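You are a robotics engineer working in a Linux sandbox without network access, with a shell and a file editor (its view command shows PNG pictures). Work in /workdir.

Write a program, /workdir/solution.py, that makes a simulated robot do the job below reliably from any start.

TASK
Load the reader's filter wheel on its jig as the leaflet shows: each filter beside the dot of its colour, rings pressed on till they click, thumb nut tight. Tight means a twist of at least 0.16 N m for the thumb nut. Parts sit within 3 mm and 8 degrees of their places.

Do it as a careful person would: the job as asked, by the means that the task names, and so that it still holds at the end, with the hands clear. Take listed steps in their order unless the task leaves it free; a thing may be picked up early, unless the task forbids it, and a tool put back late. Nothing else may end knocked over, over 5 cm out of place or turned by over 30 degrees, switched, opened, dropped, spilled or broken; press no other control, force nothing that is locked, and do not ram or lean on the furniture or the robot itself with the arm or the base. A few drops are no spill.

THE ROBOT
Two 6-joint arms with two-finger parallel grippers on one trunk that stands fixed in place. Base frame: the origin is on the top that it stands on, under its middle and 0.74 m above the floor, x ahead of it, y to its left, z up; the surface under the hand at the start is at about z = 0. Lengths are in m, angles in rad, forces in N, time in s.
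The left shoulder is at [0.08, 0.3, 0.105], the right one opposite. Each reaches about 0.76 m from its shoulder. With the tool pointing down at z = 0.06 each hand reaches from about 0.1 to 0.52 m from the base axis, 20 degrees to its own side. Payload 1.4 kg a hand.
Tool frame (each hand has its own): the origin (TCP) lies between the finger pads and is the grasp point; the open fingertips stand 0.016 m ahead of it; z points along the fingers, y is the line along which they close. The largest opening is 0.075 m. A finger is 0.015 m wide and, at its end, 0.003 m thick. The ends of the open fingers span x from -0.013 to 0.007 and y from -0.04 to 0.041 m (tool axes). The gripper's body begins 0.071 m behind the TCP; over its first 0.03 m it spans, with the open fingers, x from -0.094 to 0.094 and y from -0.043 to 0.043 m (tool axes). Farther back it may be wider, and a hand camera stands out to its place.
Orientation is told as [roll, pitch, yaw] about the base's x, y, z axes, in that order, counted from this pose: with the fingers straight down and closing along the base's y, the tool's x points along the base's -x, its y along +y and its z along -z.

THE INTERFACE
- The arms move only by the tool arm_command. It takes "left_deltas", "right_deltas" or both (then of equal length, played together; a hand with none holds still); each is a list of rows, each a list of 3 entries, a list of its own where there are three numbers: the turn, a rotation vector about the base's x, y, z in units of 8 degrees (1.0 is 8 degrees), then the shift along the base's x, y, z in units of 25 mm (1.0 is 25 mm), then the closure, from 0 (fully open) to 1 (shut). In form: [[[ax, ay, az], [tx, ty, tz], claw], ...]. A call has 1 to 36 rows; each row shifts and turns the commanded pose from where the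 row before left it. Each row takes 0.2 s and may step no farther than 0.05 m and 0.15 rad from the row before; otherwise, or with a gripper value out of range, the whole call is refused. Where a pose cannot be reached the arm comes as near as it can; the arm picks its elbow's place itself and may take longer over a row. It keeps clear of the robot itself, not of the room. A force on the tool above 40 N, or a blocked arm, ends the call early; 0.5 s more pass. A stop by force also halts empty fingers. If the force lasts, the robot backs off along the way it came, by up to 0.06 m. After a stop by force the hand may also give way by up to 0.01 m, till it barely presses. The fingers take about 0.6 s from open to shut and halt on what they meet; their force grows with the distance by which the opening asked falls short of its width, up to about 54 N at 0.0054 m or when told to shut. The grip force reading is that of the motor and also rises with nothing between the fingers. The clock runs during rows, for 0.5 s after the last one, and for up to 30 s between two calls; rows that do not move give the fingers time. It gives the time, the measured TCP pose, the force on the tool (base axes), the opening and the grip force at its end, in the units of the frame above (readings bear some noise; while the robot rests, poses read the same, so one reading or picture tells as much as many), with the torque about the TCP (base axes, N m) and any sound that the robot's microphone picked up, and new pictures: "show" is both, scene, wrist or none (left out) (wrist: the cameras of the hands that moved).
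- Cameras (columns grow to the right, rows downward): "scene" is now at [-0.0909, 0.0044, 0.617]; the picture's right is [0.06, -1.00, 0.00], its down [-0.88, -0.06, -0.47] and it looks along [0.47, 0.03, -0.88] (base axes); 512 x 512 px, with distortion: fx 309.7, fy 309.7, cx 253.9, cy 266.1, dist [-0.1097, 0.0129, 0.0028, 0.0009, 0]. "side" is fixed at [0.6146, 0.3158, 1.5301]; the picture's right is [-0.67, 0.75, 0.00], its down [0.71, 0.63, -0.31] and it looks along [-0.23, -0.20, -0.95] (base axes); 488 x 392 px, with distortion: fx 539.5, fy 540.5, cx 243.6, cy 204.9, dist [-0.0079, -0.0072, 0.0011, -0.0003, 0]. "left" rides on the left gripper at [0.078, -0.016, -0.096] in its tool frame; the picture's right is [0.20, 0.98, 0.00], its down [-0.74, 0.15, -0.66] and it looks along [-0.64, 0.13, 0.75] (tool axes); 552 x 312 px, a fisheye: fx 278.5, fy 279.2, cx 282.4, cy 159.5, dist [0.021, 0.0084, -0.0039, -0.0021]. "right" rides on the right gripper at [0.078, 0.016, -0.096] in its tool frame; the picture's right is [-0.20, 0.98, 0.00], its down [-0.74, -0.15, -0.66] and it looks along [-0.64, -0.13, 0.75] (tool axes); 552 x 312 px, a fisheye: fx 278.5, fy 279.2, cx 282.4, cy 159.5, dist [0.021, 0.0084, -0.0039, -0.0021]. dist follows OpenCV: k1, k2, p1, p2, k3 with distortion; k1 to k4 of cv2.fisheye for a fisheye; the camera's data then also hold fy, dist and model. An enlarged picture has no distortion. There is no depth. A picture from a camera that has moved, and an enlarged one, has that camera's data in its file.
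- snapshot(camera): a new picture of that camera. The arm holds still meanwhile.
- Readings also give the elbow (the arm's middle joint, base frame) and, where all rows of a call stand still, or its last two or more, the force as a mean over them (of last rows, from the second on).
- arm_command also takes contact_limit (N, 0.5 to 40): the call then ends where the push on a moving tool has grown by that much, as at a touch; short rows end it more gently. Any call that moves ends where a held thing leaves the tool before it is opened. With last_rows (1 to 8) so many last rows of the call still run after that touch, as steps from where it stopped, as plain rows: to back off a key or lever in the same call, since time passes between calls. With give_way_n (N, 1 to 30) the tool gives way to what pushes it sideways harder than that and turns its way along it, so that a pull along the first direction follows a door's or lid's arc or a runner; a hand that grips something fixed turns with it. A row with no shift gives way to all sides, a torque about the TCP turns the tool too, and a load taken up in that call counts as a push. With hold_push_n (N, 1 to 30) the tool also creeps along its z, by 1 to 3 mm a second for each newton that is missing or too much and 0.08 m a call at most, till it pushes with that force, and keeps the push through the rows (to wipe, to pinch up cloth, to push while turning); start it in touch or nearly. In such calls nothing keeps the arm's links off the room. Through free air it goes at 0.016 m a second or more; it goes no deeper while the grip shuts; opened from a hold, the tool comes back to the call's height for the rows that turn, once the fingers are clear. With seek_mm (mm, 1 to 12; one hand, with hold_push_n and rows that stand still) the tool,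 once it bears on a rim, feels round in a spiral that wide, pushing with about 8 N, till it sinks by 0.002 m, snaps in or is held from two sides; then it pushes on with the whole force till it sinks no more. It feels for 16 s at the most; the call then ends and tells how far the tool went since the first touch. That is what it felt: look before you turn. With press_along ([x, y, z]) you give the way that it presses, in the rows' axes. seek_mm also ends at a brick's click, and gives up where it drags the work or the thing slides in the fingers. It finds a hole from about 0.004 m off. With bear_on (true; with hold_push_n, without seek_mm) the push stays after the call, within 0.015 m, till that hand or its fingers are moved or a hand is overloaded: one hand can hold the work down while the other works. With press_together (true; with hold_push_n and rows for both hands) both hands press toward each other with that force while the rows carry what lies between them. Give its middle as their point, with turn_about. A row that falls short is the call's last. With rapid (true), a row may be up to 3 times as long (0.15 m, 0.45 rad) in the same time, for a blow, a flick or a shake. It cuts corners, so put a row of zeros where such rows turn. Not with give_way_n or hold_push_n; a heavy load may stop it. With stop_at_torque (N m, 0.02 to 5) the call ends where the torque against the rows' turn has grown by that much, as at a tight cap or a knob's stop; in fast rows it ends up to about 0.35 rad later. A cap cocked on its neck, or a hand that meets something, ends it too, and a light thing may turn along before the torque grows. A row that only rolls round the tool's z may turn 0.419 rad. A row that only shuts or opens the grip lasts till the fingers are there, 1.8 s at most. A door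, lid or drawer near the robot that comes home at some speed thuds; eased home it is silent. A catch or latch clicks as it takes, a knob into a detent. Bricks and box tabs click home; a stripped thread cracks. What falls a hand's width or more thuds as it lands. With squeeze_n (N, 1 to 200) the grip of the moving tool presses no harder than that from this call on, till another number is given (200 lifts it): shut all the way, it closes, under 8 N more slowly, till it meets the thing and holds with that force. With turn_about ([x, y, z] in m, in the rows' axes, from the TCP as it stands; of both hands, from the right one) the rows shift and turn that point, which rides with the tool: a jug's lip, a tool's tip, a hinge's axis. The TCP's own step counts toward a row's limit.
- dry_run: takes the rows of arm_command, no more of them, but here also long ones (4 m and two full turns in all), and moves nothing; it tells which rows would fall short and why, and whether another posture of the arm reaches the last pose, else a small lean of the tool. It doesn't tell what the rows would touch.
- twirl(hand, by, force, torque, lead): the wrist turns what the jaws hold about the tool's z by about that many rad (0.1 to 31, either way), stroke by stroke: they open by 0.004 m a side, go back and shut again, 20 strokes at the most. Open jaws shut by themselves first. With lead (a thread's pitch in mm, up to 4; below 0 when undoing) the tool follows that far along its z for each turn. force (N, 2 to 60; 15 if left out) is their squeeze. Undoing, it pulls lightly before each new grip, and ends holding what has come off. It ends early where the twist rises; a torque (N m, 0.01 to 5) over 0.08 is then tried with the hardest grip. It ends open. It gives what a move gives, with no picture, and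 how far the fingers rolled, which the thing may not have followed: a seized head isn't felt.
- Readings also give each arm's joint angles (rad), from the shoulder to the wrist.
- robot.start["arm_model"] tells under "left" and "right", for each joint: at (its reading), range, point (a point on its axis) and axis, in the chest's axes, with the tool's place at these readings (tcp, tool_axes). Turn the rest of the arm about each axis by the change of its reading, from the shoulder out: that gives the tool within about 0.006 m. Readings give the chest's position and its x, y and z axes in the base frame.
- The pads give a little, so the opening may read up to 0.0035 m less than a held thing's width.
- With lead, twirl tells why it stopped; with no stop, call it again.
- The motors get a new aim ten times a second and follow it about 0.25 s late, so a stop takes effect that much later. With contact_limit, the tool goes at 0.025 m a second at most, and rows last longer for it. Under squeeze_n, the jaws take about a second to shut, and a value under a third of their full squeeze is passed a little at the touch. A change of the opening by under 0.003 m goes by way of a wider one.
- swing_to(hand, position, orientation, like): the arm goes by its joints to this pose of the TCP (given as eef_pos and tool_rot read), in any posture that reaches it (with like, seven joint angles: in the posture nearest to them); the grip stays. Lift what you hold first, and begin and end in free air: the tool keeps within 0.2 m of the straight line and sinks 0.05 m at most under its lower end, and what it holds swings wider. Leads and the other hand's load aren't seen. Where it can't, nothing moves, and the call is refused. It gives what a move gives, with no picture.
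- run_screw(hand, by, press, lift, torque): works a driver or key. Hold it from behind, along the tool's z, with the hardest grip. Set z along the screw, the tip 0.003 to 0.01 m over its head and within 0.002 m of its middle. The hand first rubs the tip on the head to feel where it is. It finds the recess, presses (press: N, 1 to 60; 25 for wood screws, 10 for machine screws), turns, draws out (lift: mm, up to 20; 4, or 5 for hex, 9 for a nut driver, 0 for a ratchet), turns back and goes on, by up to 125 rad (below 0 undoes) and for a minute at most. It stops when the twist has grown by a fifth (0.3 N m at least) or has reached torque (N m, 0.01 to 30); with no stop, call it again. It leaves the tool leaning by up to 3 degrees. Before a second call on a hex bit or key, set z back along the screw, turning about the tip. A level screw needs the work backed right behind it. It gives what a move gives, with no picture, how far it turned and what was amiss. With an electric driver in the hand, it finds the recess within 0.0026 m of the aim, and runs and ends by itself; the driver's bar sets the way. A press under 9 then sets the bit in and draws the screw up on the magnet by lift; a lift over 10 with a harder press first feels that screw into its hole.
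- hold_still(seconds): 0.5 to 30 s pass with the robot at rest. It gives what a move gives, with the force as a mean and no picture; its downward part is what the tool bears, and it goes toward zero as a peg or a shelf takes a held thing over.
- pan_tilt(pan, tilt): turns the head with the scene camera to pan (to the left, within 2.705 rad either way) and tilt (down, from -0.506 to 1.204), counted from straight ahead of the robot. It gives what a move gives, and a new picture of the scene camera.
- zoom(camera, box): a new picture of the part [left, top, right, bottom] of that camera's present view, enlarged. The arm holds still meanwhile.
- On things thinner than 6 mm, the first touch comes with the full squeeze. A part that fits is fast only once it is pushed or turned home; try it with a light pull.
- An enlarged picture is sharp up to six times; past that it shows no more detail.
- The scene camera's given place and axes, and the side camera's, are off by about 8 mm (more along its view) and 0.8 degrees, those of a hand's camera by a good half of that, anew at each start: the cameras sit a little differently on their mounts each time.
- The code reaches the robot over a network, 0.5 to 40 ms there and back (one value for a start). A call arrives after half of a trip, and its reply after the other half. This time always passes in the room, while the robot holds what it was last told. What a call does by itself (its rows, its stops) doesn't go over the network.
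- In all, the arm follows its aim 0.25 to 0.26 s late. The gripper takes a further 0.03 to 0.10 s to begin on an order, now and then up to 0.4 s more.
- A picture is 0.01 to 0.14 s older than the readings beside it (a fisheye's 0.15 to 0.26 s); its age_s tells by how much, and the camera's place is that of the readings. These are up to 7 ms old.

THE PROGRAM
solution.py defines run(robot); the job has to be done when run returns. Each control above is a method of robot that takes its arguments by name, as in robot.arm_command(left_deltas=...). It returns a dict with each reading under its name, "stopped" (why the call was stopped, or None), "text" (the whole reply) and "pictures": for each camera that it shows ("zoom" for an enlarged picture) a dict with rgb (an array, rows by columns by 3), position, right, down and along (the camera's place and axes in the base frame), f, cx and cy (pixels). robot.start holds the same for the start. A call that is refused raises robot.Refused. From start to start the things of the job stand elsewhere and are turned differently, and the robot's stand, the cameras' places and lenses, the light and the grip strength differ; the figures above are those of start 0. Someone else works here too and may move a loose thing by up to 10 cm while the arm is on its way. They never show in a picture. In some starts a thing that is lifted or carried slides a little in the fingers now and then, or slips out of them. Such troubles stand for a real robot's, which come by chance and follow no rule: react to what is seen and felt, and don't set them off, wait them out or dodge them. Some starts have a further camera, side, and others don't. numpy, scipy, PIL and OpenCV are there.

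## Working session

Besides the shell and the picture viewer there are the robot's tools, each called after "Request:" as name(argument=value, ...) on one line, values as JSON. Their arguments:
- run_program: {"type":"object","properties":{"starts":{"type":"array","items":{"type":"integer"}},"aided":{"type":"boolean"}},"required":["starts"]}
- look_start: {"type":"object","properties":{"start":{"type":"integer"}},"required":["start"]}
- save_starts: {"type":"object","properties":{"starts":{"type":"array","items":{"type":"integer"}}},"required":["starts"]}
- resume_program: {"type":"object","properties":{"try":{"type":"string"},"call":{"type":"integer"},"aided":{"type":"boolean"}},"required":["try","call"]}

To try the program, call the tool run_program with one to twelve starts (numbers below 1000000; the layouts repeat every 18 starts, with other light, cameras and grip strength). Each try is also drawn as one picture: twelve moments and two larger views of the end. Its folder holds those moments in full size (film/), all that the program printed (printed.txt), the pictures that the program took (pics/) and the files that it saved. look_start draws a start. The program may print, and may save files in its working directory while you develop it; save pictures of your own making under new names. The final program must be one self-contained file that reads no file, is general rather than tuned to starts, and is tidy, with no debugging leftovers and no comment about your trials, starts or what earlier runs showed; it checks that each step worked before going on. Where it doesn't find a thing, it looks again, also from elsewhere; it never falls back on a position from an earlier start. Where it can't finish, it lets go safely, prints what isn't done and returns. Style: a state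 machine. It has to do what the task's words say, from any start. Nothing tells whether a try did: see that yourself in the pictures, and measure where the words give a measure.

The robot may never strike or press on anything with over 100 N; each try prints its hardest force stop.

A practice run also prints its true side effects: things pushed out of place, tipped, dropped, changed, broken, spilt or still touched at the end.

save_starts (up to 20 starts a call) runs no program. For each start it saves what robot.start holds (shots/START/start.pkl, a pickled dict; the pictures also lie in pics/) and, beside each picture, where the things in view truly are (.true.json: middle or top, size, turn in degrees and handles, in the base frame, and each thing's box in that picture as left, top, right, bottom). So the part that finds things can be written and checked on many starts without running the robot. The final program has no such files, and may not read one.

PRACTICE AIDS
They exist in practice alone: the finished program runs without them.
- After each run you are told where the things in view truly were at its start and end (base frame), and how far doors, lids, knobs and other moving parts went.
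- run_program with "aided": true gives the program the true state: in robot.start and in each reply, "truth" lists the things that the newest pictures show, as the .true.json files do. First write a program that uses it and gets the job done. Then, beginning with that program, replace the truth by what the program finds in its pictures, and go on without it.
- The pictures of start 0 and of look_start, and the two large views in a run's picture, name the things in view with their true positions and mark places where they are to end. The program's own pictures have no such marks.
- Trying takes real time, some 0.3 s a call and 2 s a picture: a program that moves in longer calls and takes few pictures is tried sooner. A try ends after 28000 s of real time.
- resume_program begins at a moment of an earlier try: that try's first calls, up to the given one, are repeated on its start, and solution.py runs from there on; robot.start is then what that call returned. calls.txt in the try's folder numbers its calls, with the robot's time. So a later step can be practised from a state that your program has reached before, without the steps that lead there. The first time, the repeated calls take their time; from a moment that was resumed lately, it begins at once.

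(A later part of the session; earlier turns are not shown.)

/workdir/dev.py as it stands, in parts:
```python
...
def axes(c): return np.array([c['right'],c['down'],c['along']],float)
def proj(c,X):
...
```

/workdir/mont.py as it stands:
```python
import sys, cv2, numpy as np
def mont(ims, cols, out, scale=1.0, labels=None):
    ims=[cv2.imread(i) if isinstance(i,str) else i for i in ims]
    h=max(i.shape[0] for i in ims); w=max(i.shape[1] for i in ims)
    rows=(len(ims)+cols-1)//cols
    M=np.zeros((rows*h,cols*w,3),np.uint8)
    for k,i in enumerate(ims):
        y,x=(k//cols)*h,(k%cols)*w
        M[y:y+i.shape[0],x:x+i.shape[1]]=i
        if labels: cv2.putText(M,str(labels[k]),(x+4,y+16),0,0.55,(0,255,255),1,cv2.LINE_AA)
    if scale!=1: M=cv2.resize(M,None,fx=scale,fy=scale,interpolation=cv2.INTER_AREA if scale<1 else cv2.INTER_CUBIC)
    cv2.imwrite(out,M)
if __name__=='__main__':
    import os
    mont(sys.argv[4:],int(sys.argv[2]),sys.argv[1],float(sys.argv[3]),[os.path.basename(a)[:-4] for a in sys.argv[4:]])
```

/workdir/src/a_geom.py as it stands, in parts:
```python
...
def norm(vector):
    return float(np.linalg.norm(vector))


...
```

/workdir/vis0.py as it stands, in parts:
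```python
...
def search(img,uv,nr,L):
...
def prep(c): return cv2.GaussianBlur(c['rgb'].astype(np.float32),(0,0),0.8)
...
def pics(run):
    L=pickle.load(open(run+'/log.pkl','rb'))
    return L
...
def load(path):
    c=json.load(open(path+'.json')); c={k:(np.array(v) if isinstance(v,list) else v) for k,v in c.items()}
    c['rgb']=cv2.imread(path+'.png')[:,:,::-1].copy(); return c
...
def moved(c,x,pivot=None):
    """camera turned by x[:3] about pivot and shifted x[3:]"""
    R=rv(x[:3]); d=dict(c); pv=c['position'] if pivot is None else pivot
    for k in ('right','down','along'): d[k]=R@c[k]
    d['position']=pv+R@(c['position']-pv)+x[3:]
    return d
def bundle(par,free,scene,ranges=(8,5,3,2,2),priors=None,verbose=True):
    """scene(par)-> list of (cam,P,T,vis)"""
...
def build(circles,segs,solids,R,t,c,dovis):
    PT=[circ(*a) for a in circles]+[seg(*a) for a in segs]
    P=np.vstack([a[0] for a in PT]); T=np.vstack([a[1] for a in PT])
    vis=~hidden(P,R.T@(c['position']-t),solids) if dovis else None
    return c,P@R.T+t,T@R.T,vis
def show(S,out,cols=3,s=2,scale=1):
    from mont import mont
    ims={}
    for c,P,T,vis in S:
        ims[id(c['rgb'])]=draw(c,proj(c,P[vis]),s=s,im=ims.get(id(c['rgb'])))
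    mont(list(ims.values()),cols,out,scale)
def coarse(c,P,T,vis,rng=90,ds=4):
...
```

View /workdir/tmp/a.png

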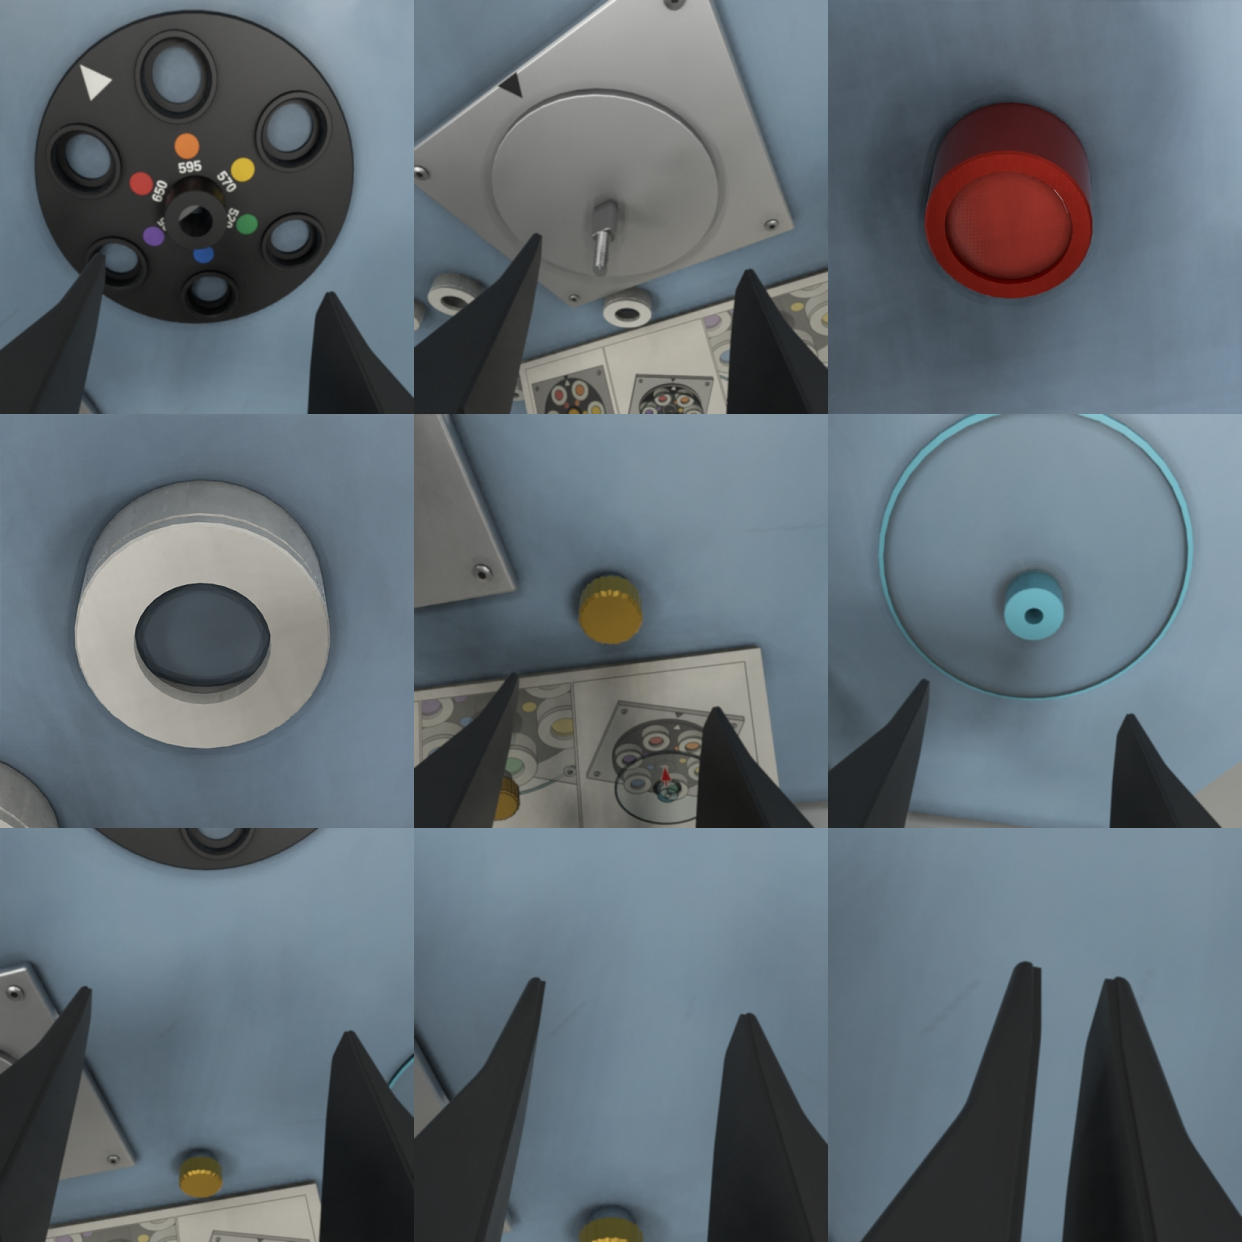

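```bash
cd /workdir && cat > v2.py <<'E'
import pickle,sys,numpy as np,cv2
from mont import mont
L=pickle.load(open('runs/006_start0/log.pkl','rb')); Y=[r['pictures']['zoom'] for n,k,r in L if n=='zoom']
g=lambda im:(255*(im[:,:,::-1]/255.)**0.55).astype(np.uint8)
ims=[g(Y[i]['rgb']) for i in (0,3,6,7,8,10)]
s=L[0][2]['pictures']
mont(ims,3,'tmp/a.png',0.9)
mont([g(s['left']['rgb']),g(s['right']['rgb'])],2,'tmp/b.png',1.3)
for y in Y: print(y['f'],y['cx'],y['cy'],y.keys())
E
python3 v2.py
```

```text
632.4 278.3 313.2 dict_keys(['position', 'right', 'down', 'along', 'f', 'cx', 'cy', 'age_s', 'rgb'])
961.4 279.1 332.6 dict_keys(['position', 'right', 'down', 'along', 'f', 'cx', 'cy', 'age_s', 'rgb'])
1511.5 281.0 360.3 dict_keys(['position', 'right', 'down', 'along', 'f', 'cx', 'cy', 'age_s', 'rgb'])
633.7 275.7 306.3 dict_keys(['position', 'right', 'down', 'along', 'f', 'cx', 'cy', 'age_s', 'rgb'])
963.7 279.3 317.5 dict_keys(['position', 'right', 'down', 'along', 'f', 'cx', 'cy', 'age_s', 'rgb'])
1507.7 275.1 345.9 dict_keys(['position', 'right', 'down', 'along', 'f', 'cx', 'cy', 'age_s', 'rgb'])
1673.1 74.9 -111.4 dict_keys(['position', 'right', 'down', 'along', 'f', 'cx', 'cy', 'age_s', 'rgb'])
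485.2 184.6 125.3 dict_keys(['position', 'right', 'down', 'along', 'f', 'cx', 'cy', 'age_s', 'rgb'])
1673.1 74.9 -111.4 dict_keys(['position', 'right', 'down', 'along', 'f', 'cx', 'cy', 'age_s', 'rgb'])
485.2 184.6 124.4 dict_keys(['position', 'right', 'down', 'along', 'f', 'cx', 'cy', 'age_s', 'rgb'])
1673.1 74.9 -111.4 dict_keys(['position', 'right', 'down', 'along', 'f', 'cx', 'cy', 'age_s', 'rgb'])
485.2 184.6 124.4 dict_keys(['position', 'right', 'down', 'along', 'f', 'cx', 'cy', 'age_s', 'rgb'])
```

View /workdir/tmp/a.png

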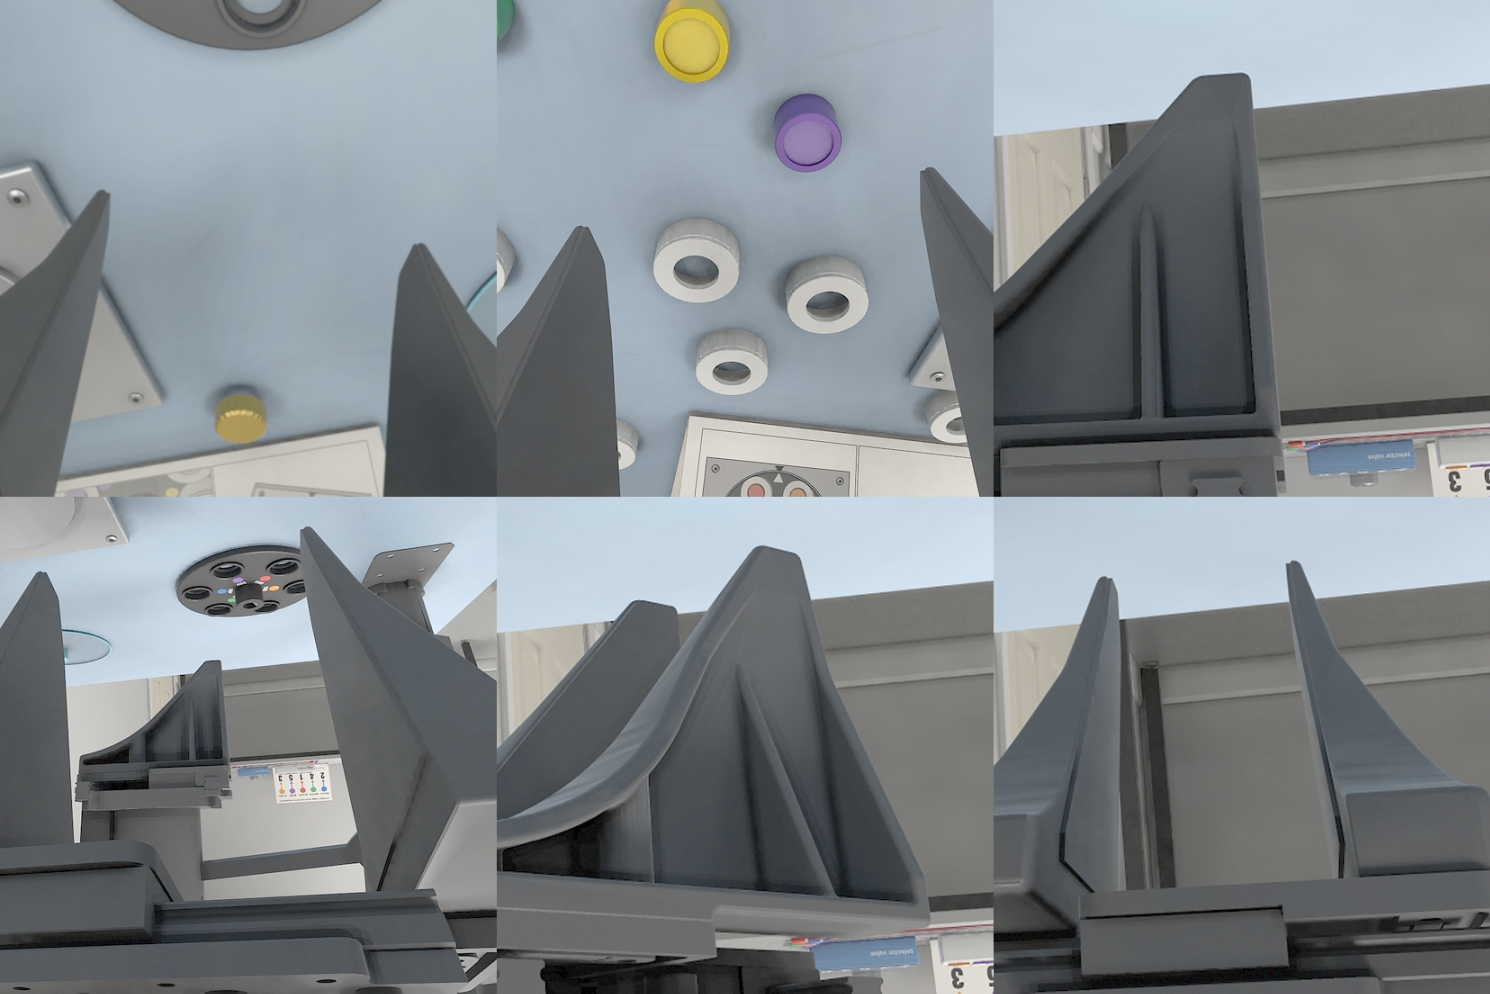

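View /workdir/tmp/b.png

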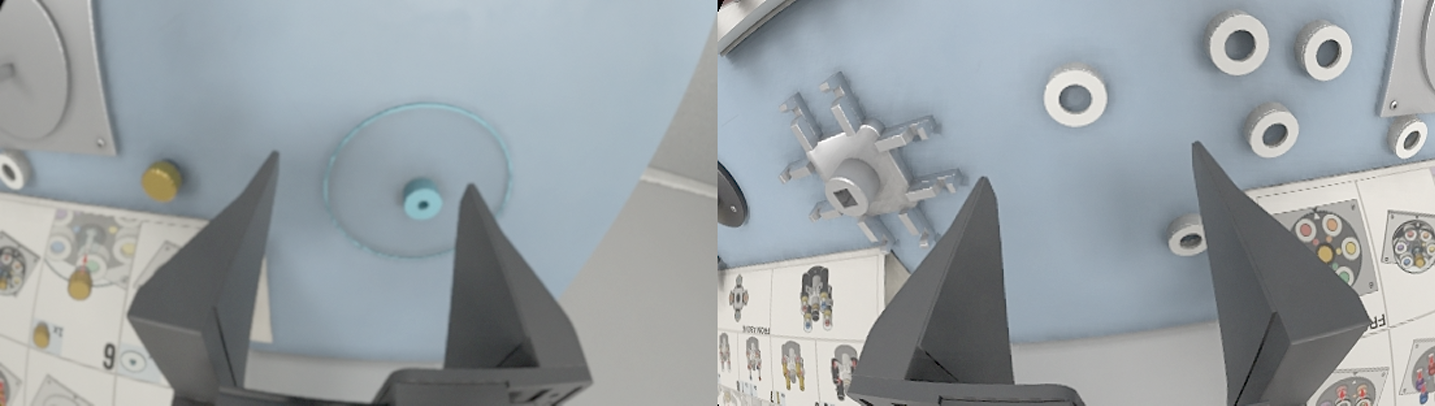

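```bash
cd /workdir && cat > f1.py <<'E'
from vis0 import *
import glob
np.set_printoptions(suppress=True,linewidth=200,precision=2)
V=[]
for run in sorted(glob.glob('runs/006_start*')):
    L=pics(run); k=0
    for i,(n,kw,r) in enumerate(L):
        if n!='zoom': continue
        if k<6:
            c=dict(r['pictures']['zoom']); s=kw['camera']; rd=L[i-1][2]
            R=rpy(rd[s+'_tool_rot']); p=np.array(rd[s+'_eef_pos'])
            c['position']=R.T@(c['position']-p)
            for a in ('right','down','along'): c[a]=R.T@c[a]
            c['open']=rd[s+'_opening']; c['id']=run[9:]+s[0]; V.append(c)
        k+=1
def model(p,op):
    S=[]
    for sg in (-1,1):
        f=lambda q:(q[0],sg*(op/2+q[1]),q[2])
        A=(p['xa'],0,.016);B=(p['xa'],p['tb'],.016);F=(p['xf'],0,.016)
        S+=[(f((p['xa'],p['tb'],.016)),f(p['K']),14),(f(p['K']),f(p['M']),10),(f(F),f((p['xg'],0,-.02)),20),(f(A),f(B),3),(f(A),f(F),5)]
    return [],S,[]
par=dict(xa=.005,tb=.003,xf=-.005,xg=-.035,K=np.array([.007,.008,-.012]),M=np.array([.009,.022,-.036]))
ids=sorted({c['id'] for c in V})
for i in ids:
    c=[c for c in V if c['id']==i][0]
    print(i,c['position']*1e3,c['open'])
    d=coarse(*build(*model(par,c['open']),np.eye(3),np.zeros(3),c,True),rng=80)
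    par[i]=np.r_[0,0,0,-(d[0]*c['right']+d[1]*c['down'])*.135/c['f']]
def scene(p,dv,W): return [build(*model(p,c['open']),np.eye(3),np.zeros(3),moved(c,p[c['id']]),dv) for c in W]
def pri(p,I): return np.concatenate([p[i]/np.array([.008]*3+[.004]*3)*.3 for i in I])
for i in ids:
    W=[c for c in V if c['id']==i]
    par=bundle(par,[i],lambda p,dv:scene(p,dv,W[:1]),(16,10,6),priors=lambda p:pri(p,[i])*10,verbose=False)
    par=bundle(par,[i],lambda p,dv:scene(p,dv,W),(16,10,6),priors=lambda p:pri(p,[i])*10,verbose=False)
pickle.dump((V,par),open('tmp/fing.pkl','wb'))
show(scene(par,True,V[:6]+V[18:21]),'tmp/a.png',3,1,0.9)
E
python3 f1.py | head -6
```

```text
start0l [ 78.65 -17.22 -98.11] 0.075
start0r [ 78.44  15.51 -97.01] 0.0751
start12l [ 78.13 -15.47 -98.44] 0.0747
start12r [ 77.96  16.99 -97.02] 0.075
start14l [ 79.02 -16.1  -97.88] 0.0747
start14r [ 79.02  16.82 -97.24] 0.0751
```

View /workdir/tmp/a.png

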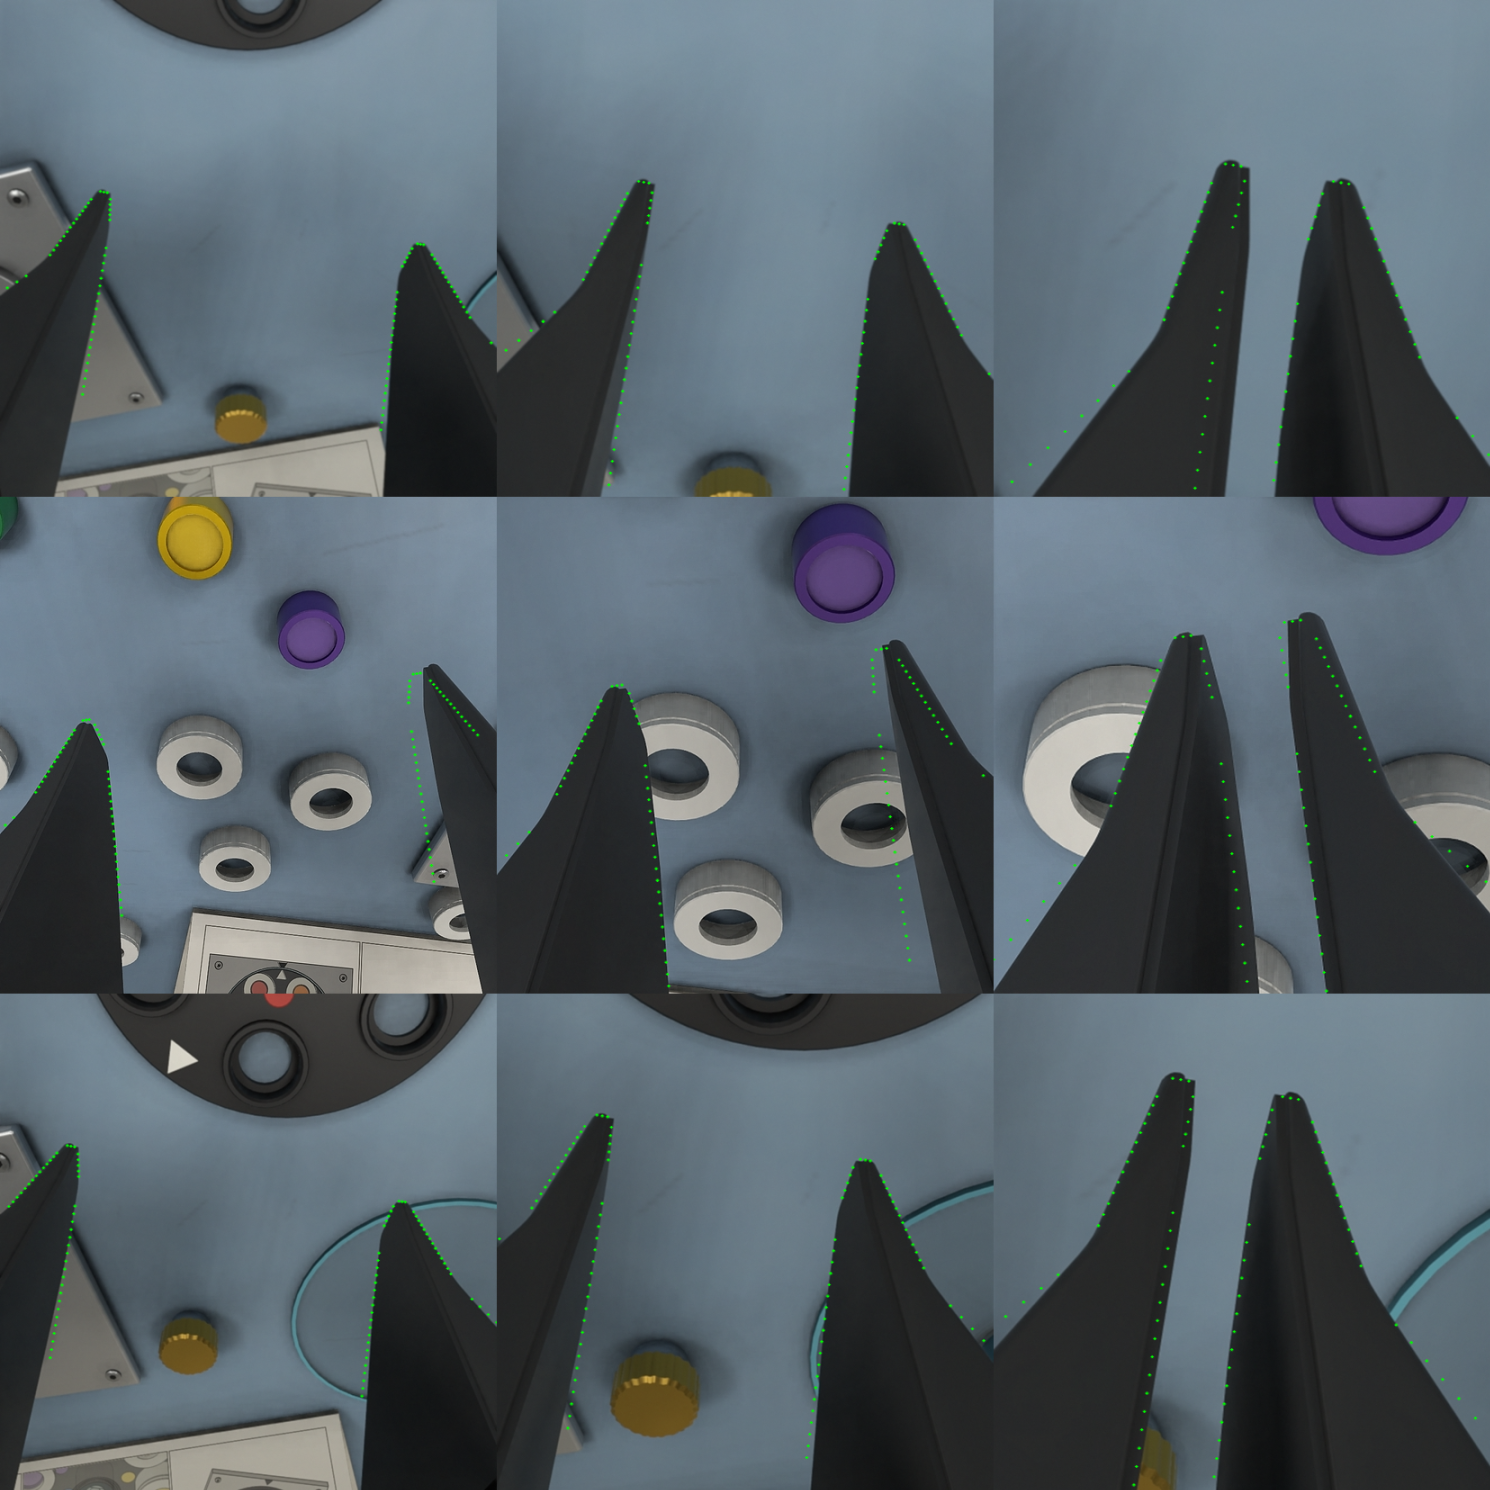

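```bash
cd /workdir && df -h . | tail -1 && cat > f2.py <<'E'
exec(open('f1.py').read().split('def model')[0])
def model(p,op):
    S=[]
    for sg in (-1,1):
        f=lambda q:(q[0],sg*(op/2+q[1]),q[2])
        A=(p['xa'],0,.016);B=(p['xa'],p['tb'],.016);F=(p['xf'],0,.016)
        S+=[(f(B),f((p['K'][0],p['K'][1],-.008)),14),(f((p['N'][0],p['N'][1],-.014)),f((p['M'][0],p['M'][1],-.03)),10),(f((p['xh'],0,.014)),f((p['xg'],0,-.015)),20),(f(A),f((p['xa'],.0025,.016)),3),(f(A),f(F),5)]
    return [],S,[]
par=dict(xa=.005,tb=.003,xf=-.005,xh=-.007,xg=-.03,K=np.array([.007,.0075]),N=np.array([.007,.009]),M=np.array([.008,.017]))
V=[c for c in V if c['open']>.03]
ids=sorted({c['id'] for c in V})
def scene(p,dv,W): return [build(*model(p,c['open']),np.eye(3),np.zeros(3),moved(c,p[c['id']]),dv) for c in W]
def pri(p,I): return np.concatenate([p[i]/np.array([.008]*3+[.004]*3)*.3 for i in I])
def qual(p,W):
    o=[]
    for c,P,T,vis in scene(p,True,W):
        uv=proj(c,P); t=proj(c,P+1e-5*T)-uv; t/=np.linalg.norm(t,axis=1)[:,None]; n=np.c_[-t[:,1],t[:,0]]
        d,g,ok=search(prep(c),uv,n,4); o.append((ok&(abs(d)<1.5)&(g>6)).mean())
    return np.mean(o)
for i in ids:
    W=[c for c in V if c['id']==i]; c=W[0]; best=None
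    for dz in (-.008,0,.008):
        c2=moved(c,np.r_[0,0,0,c['along']*dz])
        d=coarse(*build(*model(par,c['open']),np.eye(3),np.zeros(3),c2,True),rng=80)
        p=dict(par); p[i]=np.r_[0,0,0,c['along']*dz-(d[0]*c['right']+d[1]*c['down'])*.135/c['f']]
        p=bundle(p,[i],lambda p,dv:scene(p,dv,W),(16,10,6),priors=lambda p:pri(p,[i])*10,verbose=False)
        q=qual(p,W)
        if best is None or q>best[0]: best=q,p
    par=best[1]
G=['tb','xf','xh','xg','K','N','M']
for it in range(5):
    par=bundle(par,G,lambda p,dv:scene(p,dv,V),(6,4),verbose=False,priors=lambda p:np.array([p['K'][0]-.007,p['N'][0]-.007,p['M'][0]-.008])*3e3)
    for i in ids:
        W=[c for c in V if c['id']==i]
        par=bundle(par,[i],lambda p,dv:scene(p,dv,W),(5,3),priors=lambda p:pri(p,[i])*5,verbose=False)
    print({k:np.round(par[k]*1e3,2).tolist() for k in G})
E=[]
for i in ids:
    W=[c for c in V if c['id']==i]; A=axes(W[0]); E.append(np.r_[np.degrees(A@par[i][:3]),A@par[i][3:]*1e3,par[i][3:]*1e3])
    print(i,round(qual(par,W),2),E[-1])
print(np.mean(E,0),np.std(E,0))
pickle.dump((V,par),open('tmp/fing.pkl','wb'))
show(scene(par,True,V[:4]+V[12:14]),'tmp/a.png',3,1,0.9)
E
time python3 f2.py
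```

```text
/dev/vda        252G  1.8G   80G   3% /
{'tb': 3.14, 'xf': -100.87, 'xh': -8.02, 'xg': -27.78, 'K': [6.74, 7.38], 'N': [6.97, 9.39], 'M': [8.1, 16.28]}
{'tb': 3.13, 'xf': 711.88, 'xh': -8.26, 'xg': -27.42, 'K': [6.73, 7.37], 'N': [7.08, 9.36], 'M': [7.99, 16.28]}
{'tb': 3.11, 'xf': 51315.68, 'xh': -8.3, 'xg': -27.25, 'K': [6.74, 7.36], 'N': [7.16, 9.33], 'M': [7.98, 16.25]}
{'tb': 3.09, 'xf': 2052627.86, 'xh': -8.27, 'xg': -27.15, 'K': [6.75, 7.35], 'N': [7.22, 9.28], 'M': [8.01, 16.23]}
{'tb': 3.07, 'xf': -65684091.6, 'xh': -8.23, 'xg': -27.07, 'K': [6.77, 7.34], 'N': [7.3, 9.21], 'M': [8.02, 16.24]}
start0l 0.59 [ -4.29  -0.55  -0.88  -0.82 -13.32  -1.88  10.89  -3.1    7.32]
start0r 0.64 [ -4.23  -0.13   0.2   -0.3  -10.07   7.61   2.61   0.26  12.36]
start12l 0.67 [ -3.98  -0.01  -0.72   3.15 -16.89   5.96   9.29   1.31  15.57]
start12r 0.62 [-4.65 -0.2   0.81  1.23 -9.39  2.98  4.76  2.25  8.41]
start14l 0.62 [-4.08 -0.51 -0.55  3.76 -6.35  1.29  4.62  2.88  5.15]
start14r 0.64 [-4.68  0.48  0.62  1.77 -8.71 -0.53  6.42  3.14  5.32]
start16l 0.63 [ -4.79  -0.14  -0.55   2.27 -12.85   7.18   5.32   1.24  13.86]
start16r 0.6 [ -4.23   1.17   0.05  -2.77 -12.61   4.32   7.07  -1.34  11.55]
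start1l 0.64 [ -3.76  -0.47  -0.03   2.23 -11.3   -2.04  10.1    0.16   5.9 ]
start1r 0.68 [-3.95  1.22  0.29 -5.55 -7.03 -1.77  7.45 -4.13  3.29]
start2l 0.66 [ -4.09  -0.92  -0.62  -5.57 -10.44   6.62   2.32  -6.16  11.86]
start2r 0.65 [-4.66  1.07  0.05 -5.06 -9.77 -1.31  9.08 -3.3   5.44]
start3l 0.64 [ -4.87  -0.57  -0.74   0.31 -13.08   1.21   8.96  -1.52   9.49]
start3r 0.67 [ -4.52   0.48   0.74   3.77 -10.15   1.03   6.07   5.11   7.44]
start4l 0.72 [ -4.14  -0.3   -0.64  -0.27 -12.33  -6.53  13.26  -2.99   3.16]
start4r 0.69 [ -4.52   0.79  -0.05  -1.   -11.79  -0.65   9.34   0.93   7.24]
start5l 0.63 [-5.01 -0.1  -0.98  0.31 -9.97  2.34  5.93 -0.89  8.31]
start5r 0.63 [ -4.31   0.83   0.29  -0.51 -10.8    4.2    5.37   0.6   10.26]
start6l 0.7 [ -4.29  -0.68  -0.65   2.98 -12.54  -2.66  11.58   0.64   6.23]
start6r 0.64 [ -4.26   1.13   0.63  -4.69 -10.96   4.5    6.14  -3.52  10.6 ]
start7l 0.67 [-4.28 -0.38 -0.87 -4.98 -5.37  5.93 -0.86 -4.89  8.01]
start7r 0.51 [-2.63  0.41  0.31 -1.65 -7.45  0.43  5.55 -0.53  5.23]
start9l 0.67 [ -4.48   0.19  -0.67  -4.78 -13.7    2.3    7.66  -6.49  10.73]
start9r 0.71 [ -4.25   0.6    0.6   -7.75 -12.65   0.56  10.55  -5.74   8.73]
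[ -4.29   0.14  -0.14  -1.   -10.81   1.71   7.06  -1.09   8.39] [0.46 0.64 0.58 3.34 2.57 3.52 3.17 3.07 3.17]
real	0m39.607s
user	0m40.792s
sys	0m2.719s
```

View /workdir/tmp/a.png

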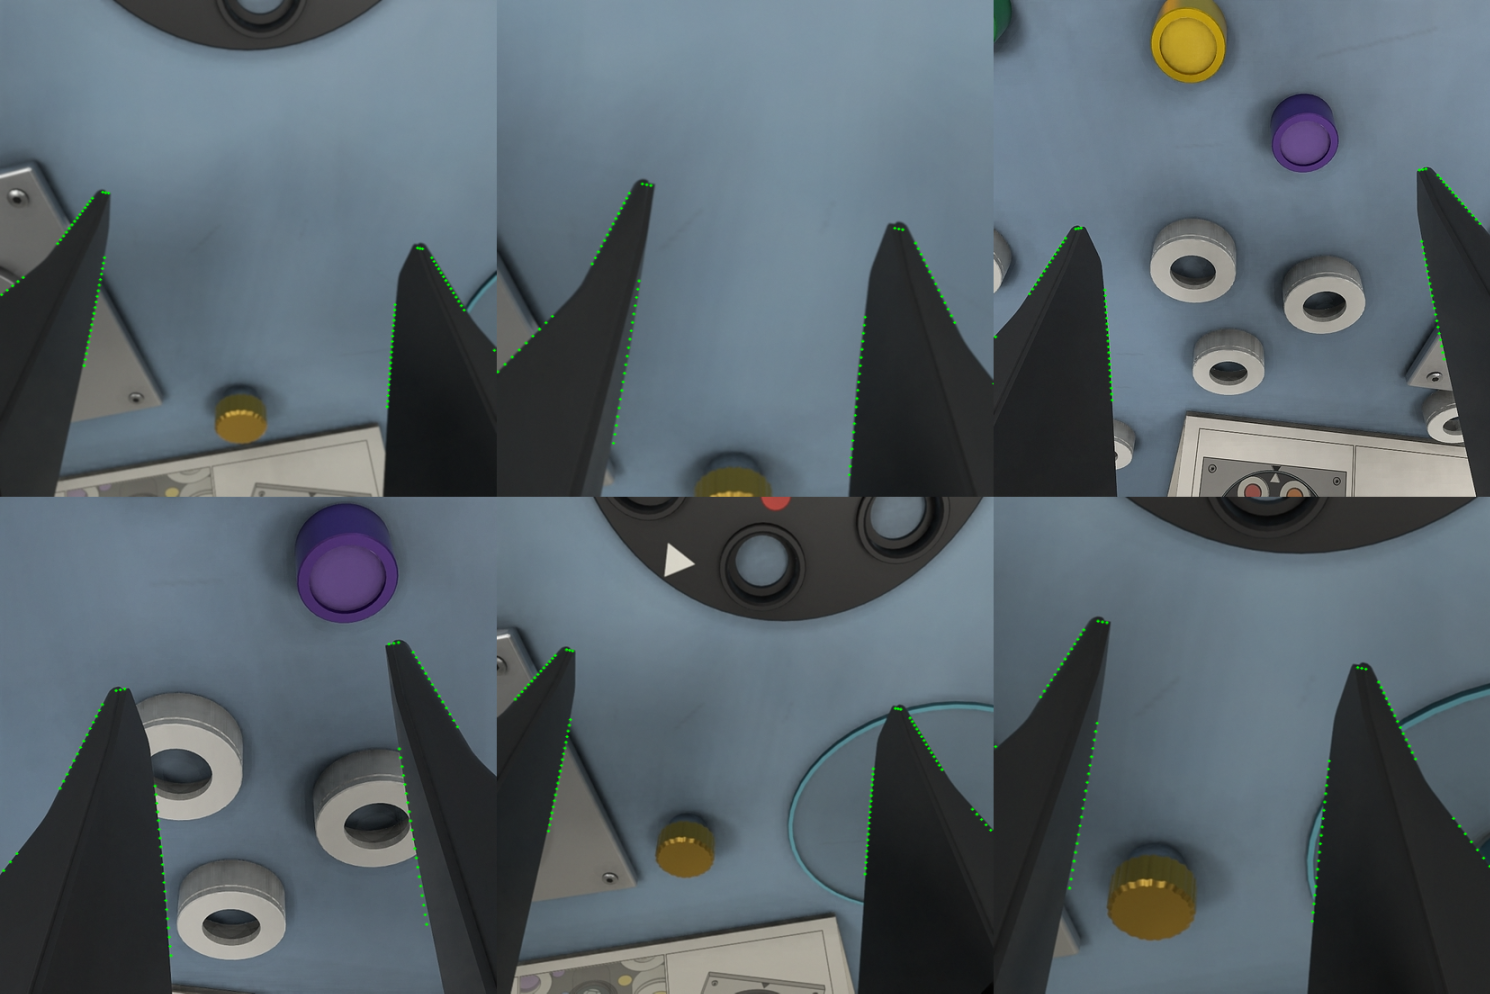

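```bash
cd /workdir && cat > f3.py <<'E'
src=open('f2.py').read()
exec(src.split('def model')[0])
# free 3D end points (x,t,z)
def model(p,op):
    S=[]
    for sg in (-1,1):
        f=lambda q:(q[0],sg*(op/2+q[1]),q[2])
        g=lambda k:f(np.r_[p[k],Z[k]]) if np.size(p[k])==2 else f((p[k],0,Z[k]))
        S+=[(g('B'),g('K'),14),(g('N'),g('M'),10),(g('H'),g('G'),20),(f((p['xa'],.0008,.016)),f((p['xa'],.0024,.016)),3),(f((.003,p['t0'],.016)),f((-.003,p['t1'],.016)),5)]
    return [],S,[]
Z=dict(B=.0145,K=-.008,N=-.014,M=-.03,H=.013,G=-.015)
V,old=pickle.load(open('tmp/fing.pkl','rb'))
ids=sorted({c['id'] for c in V})
exec('def scene'+src.split('def scene')[1].split('for i in ids:')[0])
par=dict(xa=.005,t0=0.,t1=0.,B=np.array([.005,.0033]),K=np.array([.0085,.0074]),N=np.array([.0095,.0092]),M=np.array([.0115,.016]),H=-.007,G=-.025)
piv=np.array([.005,0,.016])
for i in ids:
    c=[c for c in V if c['id']==i][0]; c1=moved(c,old[i]); R=rv(np.array([0,np.radians(4.35),0]))
    pos=piv+R@(c1['position']-piv); par[i]=np.r_[lg(R@rv(old[i][:3])),pos-c['position']]
G=['t0','t1','B','K','N','M','H','G']
for it in range(8):
    par=bundle(par,G,lambda p,dv:scene(p,dv,V),(6,4) if it<2 else (3,),verbose=False)
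    for i in ids:
        W=[c for c in V if c['id']==i]
        par=bundle(par,[i],lambda p,dv:scene(p,dv,W),(5,3),priors=lambda p:p[i]/np.array([.009]*3+[.02]*3)*1.5,verbose=False)
    print({k:np.round(par[k]*1e3,2).tolist() for k in G})
E=[]
for i in ids:
    W=[c for c in V if c['id']==i]; E.append(np.r_[np.degrees(par[i][:3]),par[i][3:]*1e3,qual(par,W)])
print(np.array(E)[::3]); print(np.mean(E,0),np.std(E,0)); print(np.mean(E[::2],0),np.mean(E[1::2],0))
pickle.dump((V,par),open('tmp/fing2.pkl','wb'))
show(scene(par,True,V[:4]+V[12:14]),'tmp/a.png',3,1,0.9)
E
time python3 f3.py
```

```text
Traceback (most recent call last):
  File "/workdir/f3.py", line 2, in <module>
    exec(src.split('def model')[0])
    ~~~~^^^^^^^^^^^^^^^^^^^^^^^^^^^
  File "<string>", line 1
    exec(open('f1.py').read().split('
                                    ^
SyntaxError: unterminated string literal (detected at line 1)

real	0m0.055s
user	0m0.043s
sys	0m0.012s
```

```bash
cd /workdir && sed -i "2s/.*/from vis0 import *; np.set_printoptions(suppress=True,linewidth=200,precision=2)/" f3.py && time python3 f3.py
```

```text
{'t0': -0.05, 't1': -0.1, 'B': [5.02, 3.29], 'K': [5.0, 7.33], 'N': [11.81, 8.0], 'M': [3.02, 21.45], 'H': -10.16, 'G': -30.8}
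{'t0': -0.07, 't1': -0.09, 'B': [5.09, 3.21], 'K': [4.96, 7.35], 'N': [9.35, 10.07], 'M': [2.95, 20.95], 'H': -9.9, 'G': -30.75}
{'t0': -0.06, 't1': -0.07, 'B': [5.07, 3.19], 'K': [4.98, 7.33], 'N': [10.37, 9.46], 'M': [-0.43, 23.02], 'H': -9.82, 'G': -30.65}
{'t0': -0.05, 't1': -0.05, 'B': [5.04, 3.16], 'K': [5.01, 7.31], 'N': [13.84, 7.2], 'M': [-10.63, 29.71], 'H': -9.75, 'G': -30.52}
{'t0': -0.04, 't1': -0.03, 'B': [4.98, 3.15], 'K': [5.06, 7.27], 'N': [11.58, 8.9], 'M': [-13.97, 31.76], 'H': -9.72, 'G': -30.36}
{'t0': -0.03, 't1': -0.02, 'B': [4.96, 3.13], 'K': [5.09, 7.26], 'N': [13.14, 7.42], 'M': [-23.76, 40.68], 'H': -9.71, 'G': -30.23}
{'t0': -0.03, 't1': -0.01, 'B': [4.95, 3.11], 'K': [5.12, 7.23], 'N': [6.67, 12.98], 'M': [18.16, 4.75], 'H': -9.71, 'G': -30.12}
{'t0': -0.03, 't1': -0.01, 'B': [4.94, 3.11], 'K': [5.17, 7.2], 'N': [6.64, 13.07], 'M': [18.22, 4.77], 'H': -9.74, 'G': -30.01}
[[-0.29 -1.78  0.1   5.55 -3.08  2.99  0.69]
 [ 0.79 -1.75  0.25 -0.76  1.85  4.09  0.8 ]
 [-0.33 -1.45 -0.39 -0.98  1.44  8.99  0.72]
 [-0.52 -0.87 -0.52  0.78 -4.45 -1.42  0.74]
 [-0.27 -1.64  0.12  2.64 -1.31  4.29  0.76]
 [ 0.19 -1.05 -0.54  2.47  0.65  1.97  0.75]
 [ 0.24 -0.69 -0.25  4.15  0.66  0.53  0.75]
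 [ 0.01 -0.15 -0.29  0.34 -1.    1.33  0.6 ]]
[-0.07 -0.99 -0.18  0.52 -1.13  3.43  0.73] [0.4  0.47 0.29 3.15 2.99 3.2  0.04]
[-0.21 -1.05 -0.15  0.9  -1.51  3.8   0.73] [ 0.08 -0.94 -0.22  0.15 -0.75  3.06  0.73]
real	0m45.165s
user	0m50.115s
sys	0m2.147s
```

```bash
cd /workdir && cat > f4.py <<'E'
from vis0 import *; np.set_printoptions(suppress=True,linewidth=200,precision=2)
for run in ('runs/005_start0','runs/006_start12'):
    L=pics(run); rd=L[0][2]
    def sh(c,s,rd,tag):
        R=rpy(rd[s+'_tool_rot']); p=np.array(rd[s+'_eef_pos'])
        print(tag,s,R.T@(c['position']-p)*1e3,np.degrees(R.T@c['along']),np.degrees(R.T@c['right']),c.get('age_s'))
    for s in ('left','right'): sh(rd['pictures'][s],s,rd,'start')
    k=0
    for i,(n,kw,r) in enumerate(L):
        if n=='zoom' and kw['camera']!='scene':
            if k<6 or k%6==0: sh(r['pictures']['zoom'],kw['camera'],L[i-1][2],L[i-1][0])
            k+=1
print(r.keys(), r['text'])
E
python3 f4.py
```

```text
start left [ 78.88 -16.88 -98.16] [-36.87   7.59  43.19] [11.51 56.13 -0.03] 0.196
start right [ 78.73  15.53 -97.2 ] [-36.82  -7.6   43.24] [-11.64  56.1   -0.06] 0.174
hold_still left [ 78.08 -17.12 -97.81] [-36.78   7.57  43.28] [11.57 56.11  0.01] 0.2
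hold_still left [ 78.22 -17.4  -97.78] [-36.87   7.59  43.19] [11.6  56.11  0.04] 0.174
hold_still left [ 79.1  -16.79 -98.  ] [-36.88   7.63  43.18] [11.52 56.12 -0.08] 0.202
hold_still left [ 79.57 -16.01 -97.83] [-36.9    7.66  43.15] [11.58 56.11 -0.05] 0.196
hold_still left [ 79.29 -17.05 -97.83] [-36.84   7.62  43.22] [11.56 56.12 -0.04] 0.2
hold_still left [ 78.6  -17.48 -98.09] [-36.86   7.62  43.2 ] [11.6  56.11  0.01] 0.194
hold_still left [ 77.43 -17.03 -98.2 ] [-36.79   7.55  43.26] [11.6  56.11  0.08] 0.188
hold_still left [ 77.75 -17.06 -98.09] [-36.83   7.55  43.24] [11.55 56.12  0.04] 0.192
hold_still left [ 79.09 -15.89 -98.01] [-36.88   7.68  43.17] [11.64 56.11 -0.04] 0.196
hold_still left [ 77.95 -17.22 -97.97] [-36.83   7.63  43.22] [11.63 56.1   0.01] 0.192
hold_still right [ 78.66  15.44 -97.24] [-36.82  -7.66  43.23] [-11.7   56.09  -0.03] 0.166
hold_still right [ 79.08  16.52 -97.59] [-36.89  -7.7   43.16] [-11.76  56.08  -0.05] 0.186
hold_still left [ 77.83 -17.13 -98.04] [-36.77   7.65  43.27] [11.58 56.11 -0.08] 0.203
start left [ 77.84 -15.34 -97.93] [-36.88   7.7   43.17] [11.63 56.1  -0.08] 0.241
start right [ 77.95  16.76 -97.47] [-36.82  -7.54  43.24] [-11.59  56.11  -0.08] 0.2
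arm_command left [ 78.13 -15.47 -98.44] [-36.8    7.72  43.23] [11.68 56.09 -0.09] 0.218
arm_command left [ 78.11 -15.28 -98.16] [-36.79   7.72  43.24] [11.7  56.08 -0.06] 0.248
arm_command left [ 78.15 -15.19 -98.16] [-36.79   7.71  43.24] [11.68 56.09 -0.06] 0.244
arm_command right [ 77.96  16.99 -97.02] [-36.89  -7.5   43.19] [-11.5   56.13  -0.08] 0.201
arm_command right [ 77.91  17.1  -97.37] [-36.84  -7.58  43.21] [-11.53  56.12   0.01] 0.173
arm_command right [ 77.82  17.06 -97.37] [-36.83  -7.57  43.24] [-11.54  56.12  -0.01] 0.203
dict_keys(['stopped', 'text', '5.43 times; it has an f, cx and cy of its own', 'pictures']) 5.43 times; it has an f, cx and cy of its own
```

```bash
cd /workdir && cat > f5.py <<'E'
from vis0 import *; np.set_printoptions(suppress=True,linewidth=200,precision=2)
import glob
for run in ['runs/005_start0','runs/005_start18']:
    L=pics(run); am=L[0][2]['arm_model']
    for s in ('left','right'):
        K=Kin(am[s],np.array([0,0,.105])); A=[];B=[];C=[];D=[];E=[]
        for i,(n,kw,r) in enumerate(L):
            if n=='zoom' and kw['camera']==s:
                c=r['pictures']['zoom']; rd=L[i-1][2]
                p,R=K.fk(np.array(rd[s+'_joint angles'])[K.idx]); Rr=rpy(rd[s+'_tool_rot']); pr=np.array(rd[s+'_eef_pos'])
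                A.append(R.T@(c['position']-p)); B.append(Rr.T@(c['position']-pr)); C.append(pr-p)
                cmd=L[i-2][2].get('cmd')
                if cmd: D.append(pr-cmd[0]); E.append(c['position']-Rr@np.array([.078,-.016 if s=='left' else .016,-.096])-cmd[0])
        for nm,X in (('cam in fk',A),('cam in eef',B),('eef-fk',C),('eef-cmd',D),('camtcp-cmd',E)): print(s,nm,np.mean(X,0)*1e3,np.std(X,0)*1e3)
print(am['left'])
rd=L[-2][2]; print(rd['left_joint angles'],rd['left_eef_pos'],rd['left_tool_rot'],c['position'],c['along'])
E
python3 f5.py
```

```text
left cam in fk [ 78.11 -17.   -98.03] [0.67 0.5  0.26]
left cam in eef [ 78.07 -17.02 -98.05] [0.65 0.42 0.17]
left eef-fk [-0.03 -0.01 -0.03] [0.25 0.24 0.3 ]
left eef-cmd [ 0.32 -0.14  0.05] [0.42 0.46 0.68]
left camtcp-cmd [-0.58 -1.09  2.06] [0.41 0.48 0.69]
right cam in fk [ 78.77  15.79 -97.29] [0.35 0.26 0.33]
right cam in eef [ 78.66  15.77 -97.38] [0.19 0.28 0.19]
right eef-fk [-0.06 -0.08 -0.1 ] [0.19 0.36 0.41]
right eef-cmd [-0.1   0.66 -0.56] [0.46 0.51 0.6 ]
right camtcp-cmd [-0.65 -0.23  0.59] [0.39 0.61 0.62]
left cam in fk [ 77.54 -15.51 -98.02] [0.7  0.45 0.26]
left cam in eef [ 77.56 -15.48 -98.1 ] [0.7  0.46 0.17]
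left eef-fk [ 0.04 -0.04 -0.11] [0.23 0.28 0.27]
left eef-cmd [ 0.09 -0.14 -0.21] [0.59 0.59 0.69]
left camtcp-cmd [0.67 0.51 1.97] [0.58 0.66 0.75]
right cam in fk [ 77.13  16.46 -96.92] [0.19 0.26 0.3 ]
right cam in eef [ 77.18  16.46 -97.  ] [0.14 0.29 0.19]
right eef-fk [ 0.06  0.06 -0.02] [0.29 0.19 0.29]
right eef-cmd [-0.16  0.44 -0.63] [0.52 0.5  0.62]
right camtcp-cmd [-0.07  1.17  0.55] [0.53 0.46 0.72]
{'at': [0.00384, 0.43145, 0.0, 1.32104, 1.3837, 1.56853, 0.00698], 'range': [[-2.58309, 3.01942], [-1.53589, 2.05949], [0.0, 0.0], [0.03491, 3.05433], [-1.53589, 1.53589], [0.03491, 3.10669], [-2.05949, 2.05949]], 'point': [[0.06, 0.3, -0.0409], [0.08, 0.2999, 0.0], [0.08, 0.2999, 0.0], [0.1904, 0.2995, 0.2399], [0.4422, 0.2985, 0.2546], [0.4821, 0.2984, 0.1808], [0.4428, 0.2984, 0.1453]], 'axis': [[0.0, 0.0, -1.0], [0.0039, 1.0, 0.0], [0.0, 0.0, 0.0], [0.0039, 1.0, 0.0], [0.0039, 1.0, 0.0], [1.0, -0.0039, 0.0055], [-0.0055, 0.0024, 1.0]], 'slides': [False, False, False, False, False, False, False], 'tcp': [0.3995, 0.298, 0.0141], 'tool_axes': [[-1.0, -0.0031, -0.0055], [-0.0031, 1.0, -0.0024], [0.0055, -0.0024, -1.0]]}
[-0.119, 0.499, 0.0, 1.323, 1.054, 1.573, 0.005] [0.4759, 0.35, 0.0906] [0.0, -0.265, 0.124] [ 0.28 -0.07  0.18] [ 0.69  0.46 -0.56]
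```

```bash
cd /workdir && cat > c1.py <<'E'
from vis0 import *; np.set_printoptions(suppress=True,linewidth=200,precision=3)
import collections
D=collections.defaultdict(list)
for s in range(18):
    st=pickle.load(open(f'shots/{s}/start.pkl','rb')); c=st['pictures']['scene']; T=json.load(open(f'shots/{s}/pics/000_scene.true.json'))['things']
    allT={}
    for cam in ('scene','side','left','right'):
        try:
            for t in json.load(open(f'shots/{s}/pics/000_{cam}.true.json'))['things']: allT[(t['name'],tuple(t['centre']))]=t
        except FileNotFoundError: pass
    for t in T:
        l,tp,r,b=t['box']; u,v=(l+r)//2,(tp+b)//2
        if 'filter' in t['name'] and 'wheel' not in t['name'] or t['name'] in('thumb nut',):
            px=c['rgb'][v-2:v+1,u-1:u+2].reshape(-1,3).mean(0); h=cv2.cvtColor(np.float32([[px]])/255,cv2.COLOR_RGB2HSV)[0,0]
            if h[1]>.3: D[t['name']].append(h)
    px=np.median(c['rgb'][230:330,150:360].reshape(-1,3),0); D['table'].append(cv2.cvtColor(np.float32([[px]])/255,cv2.COLOR_RGB2HSV)[0,0])
    job=[t for t in allT.values() if any(k in t['name'] for k in ('filter','retaining','dust','thumb nut'))]
    oth=[t for t in allT.values() if t not in job]
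    print(s,st['head pan, tilt'],'job y',min(t['centre'][1] for t in job),max(t['centre'][1] for t in job),[(t['name'][:12],t['centre'],t['size'],t['yaw']) for t in oth if s in(0,11) or 'leaflet' in t['name']][:9 if s in (0,11) else 1])
for k,v in D.items():
    v=np.array(v); h=(v[:,0]+30)%360-30; print(k,len(v),'hue',np.percentile(h,[0,10,50,90,100]).round(),'sat',np.percentile(v[:,1],[0,50,100]),'val',np.percentile(v[:,2],[0,50,100]))
E
python3 c1.py
```

```text
Traceback (most recent call last):
  File "/workdir/c1.py", line 12, in <module>
    l,tp,r,b=t['box']; u,v=(l+r)//2,(tp+b)//2
             ~^^^^^^^
KeyError: 'box'
```

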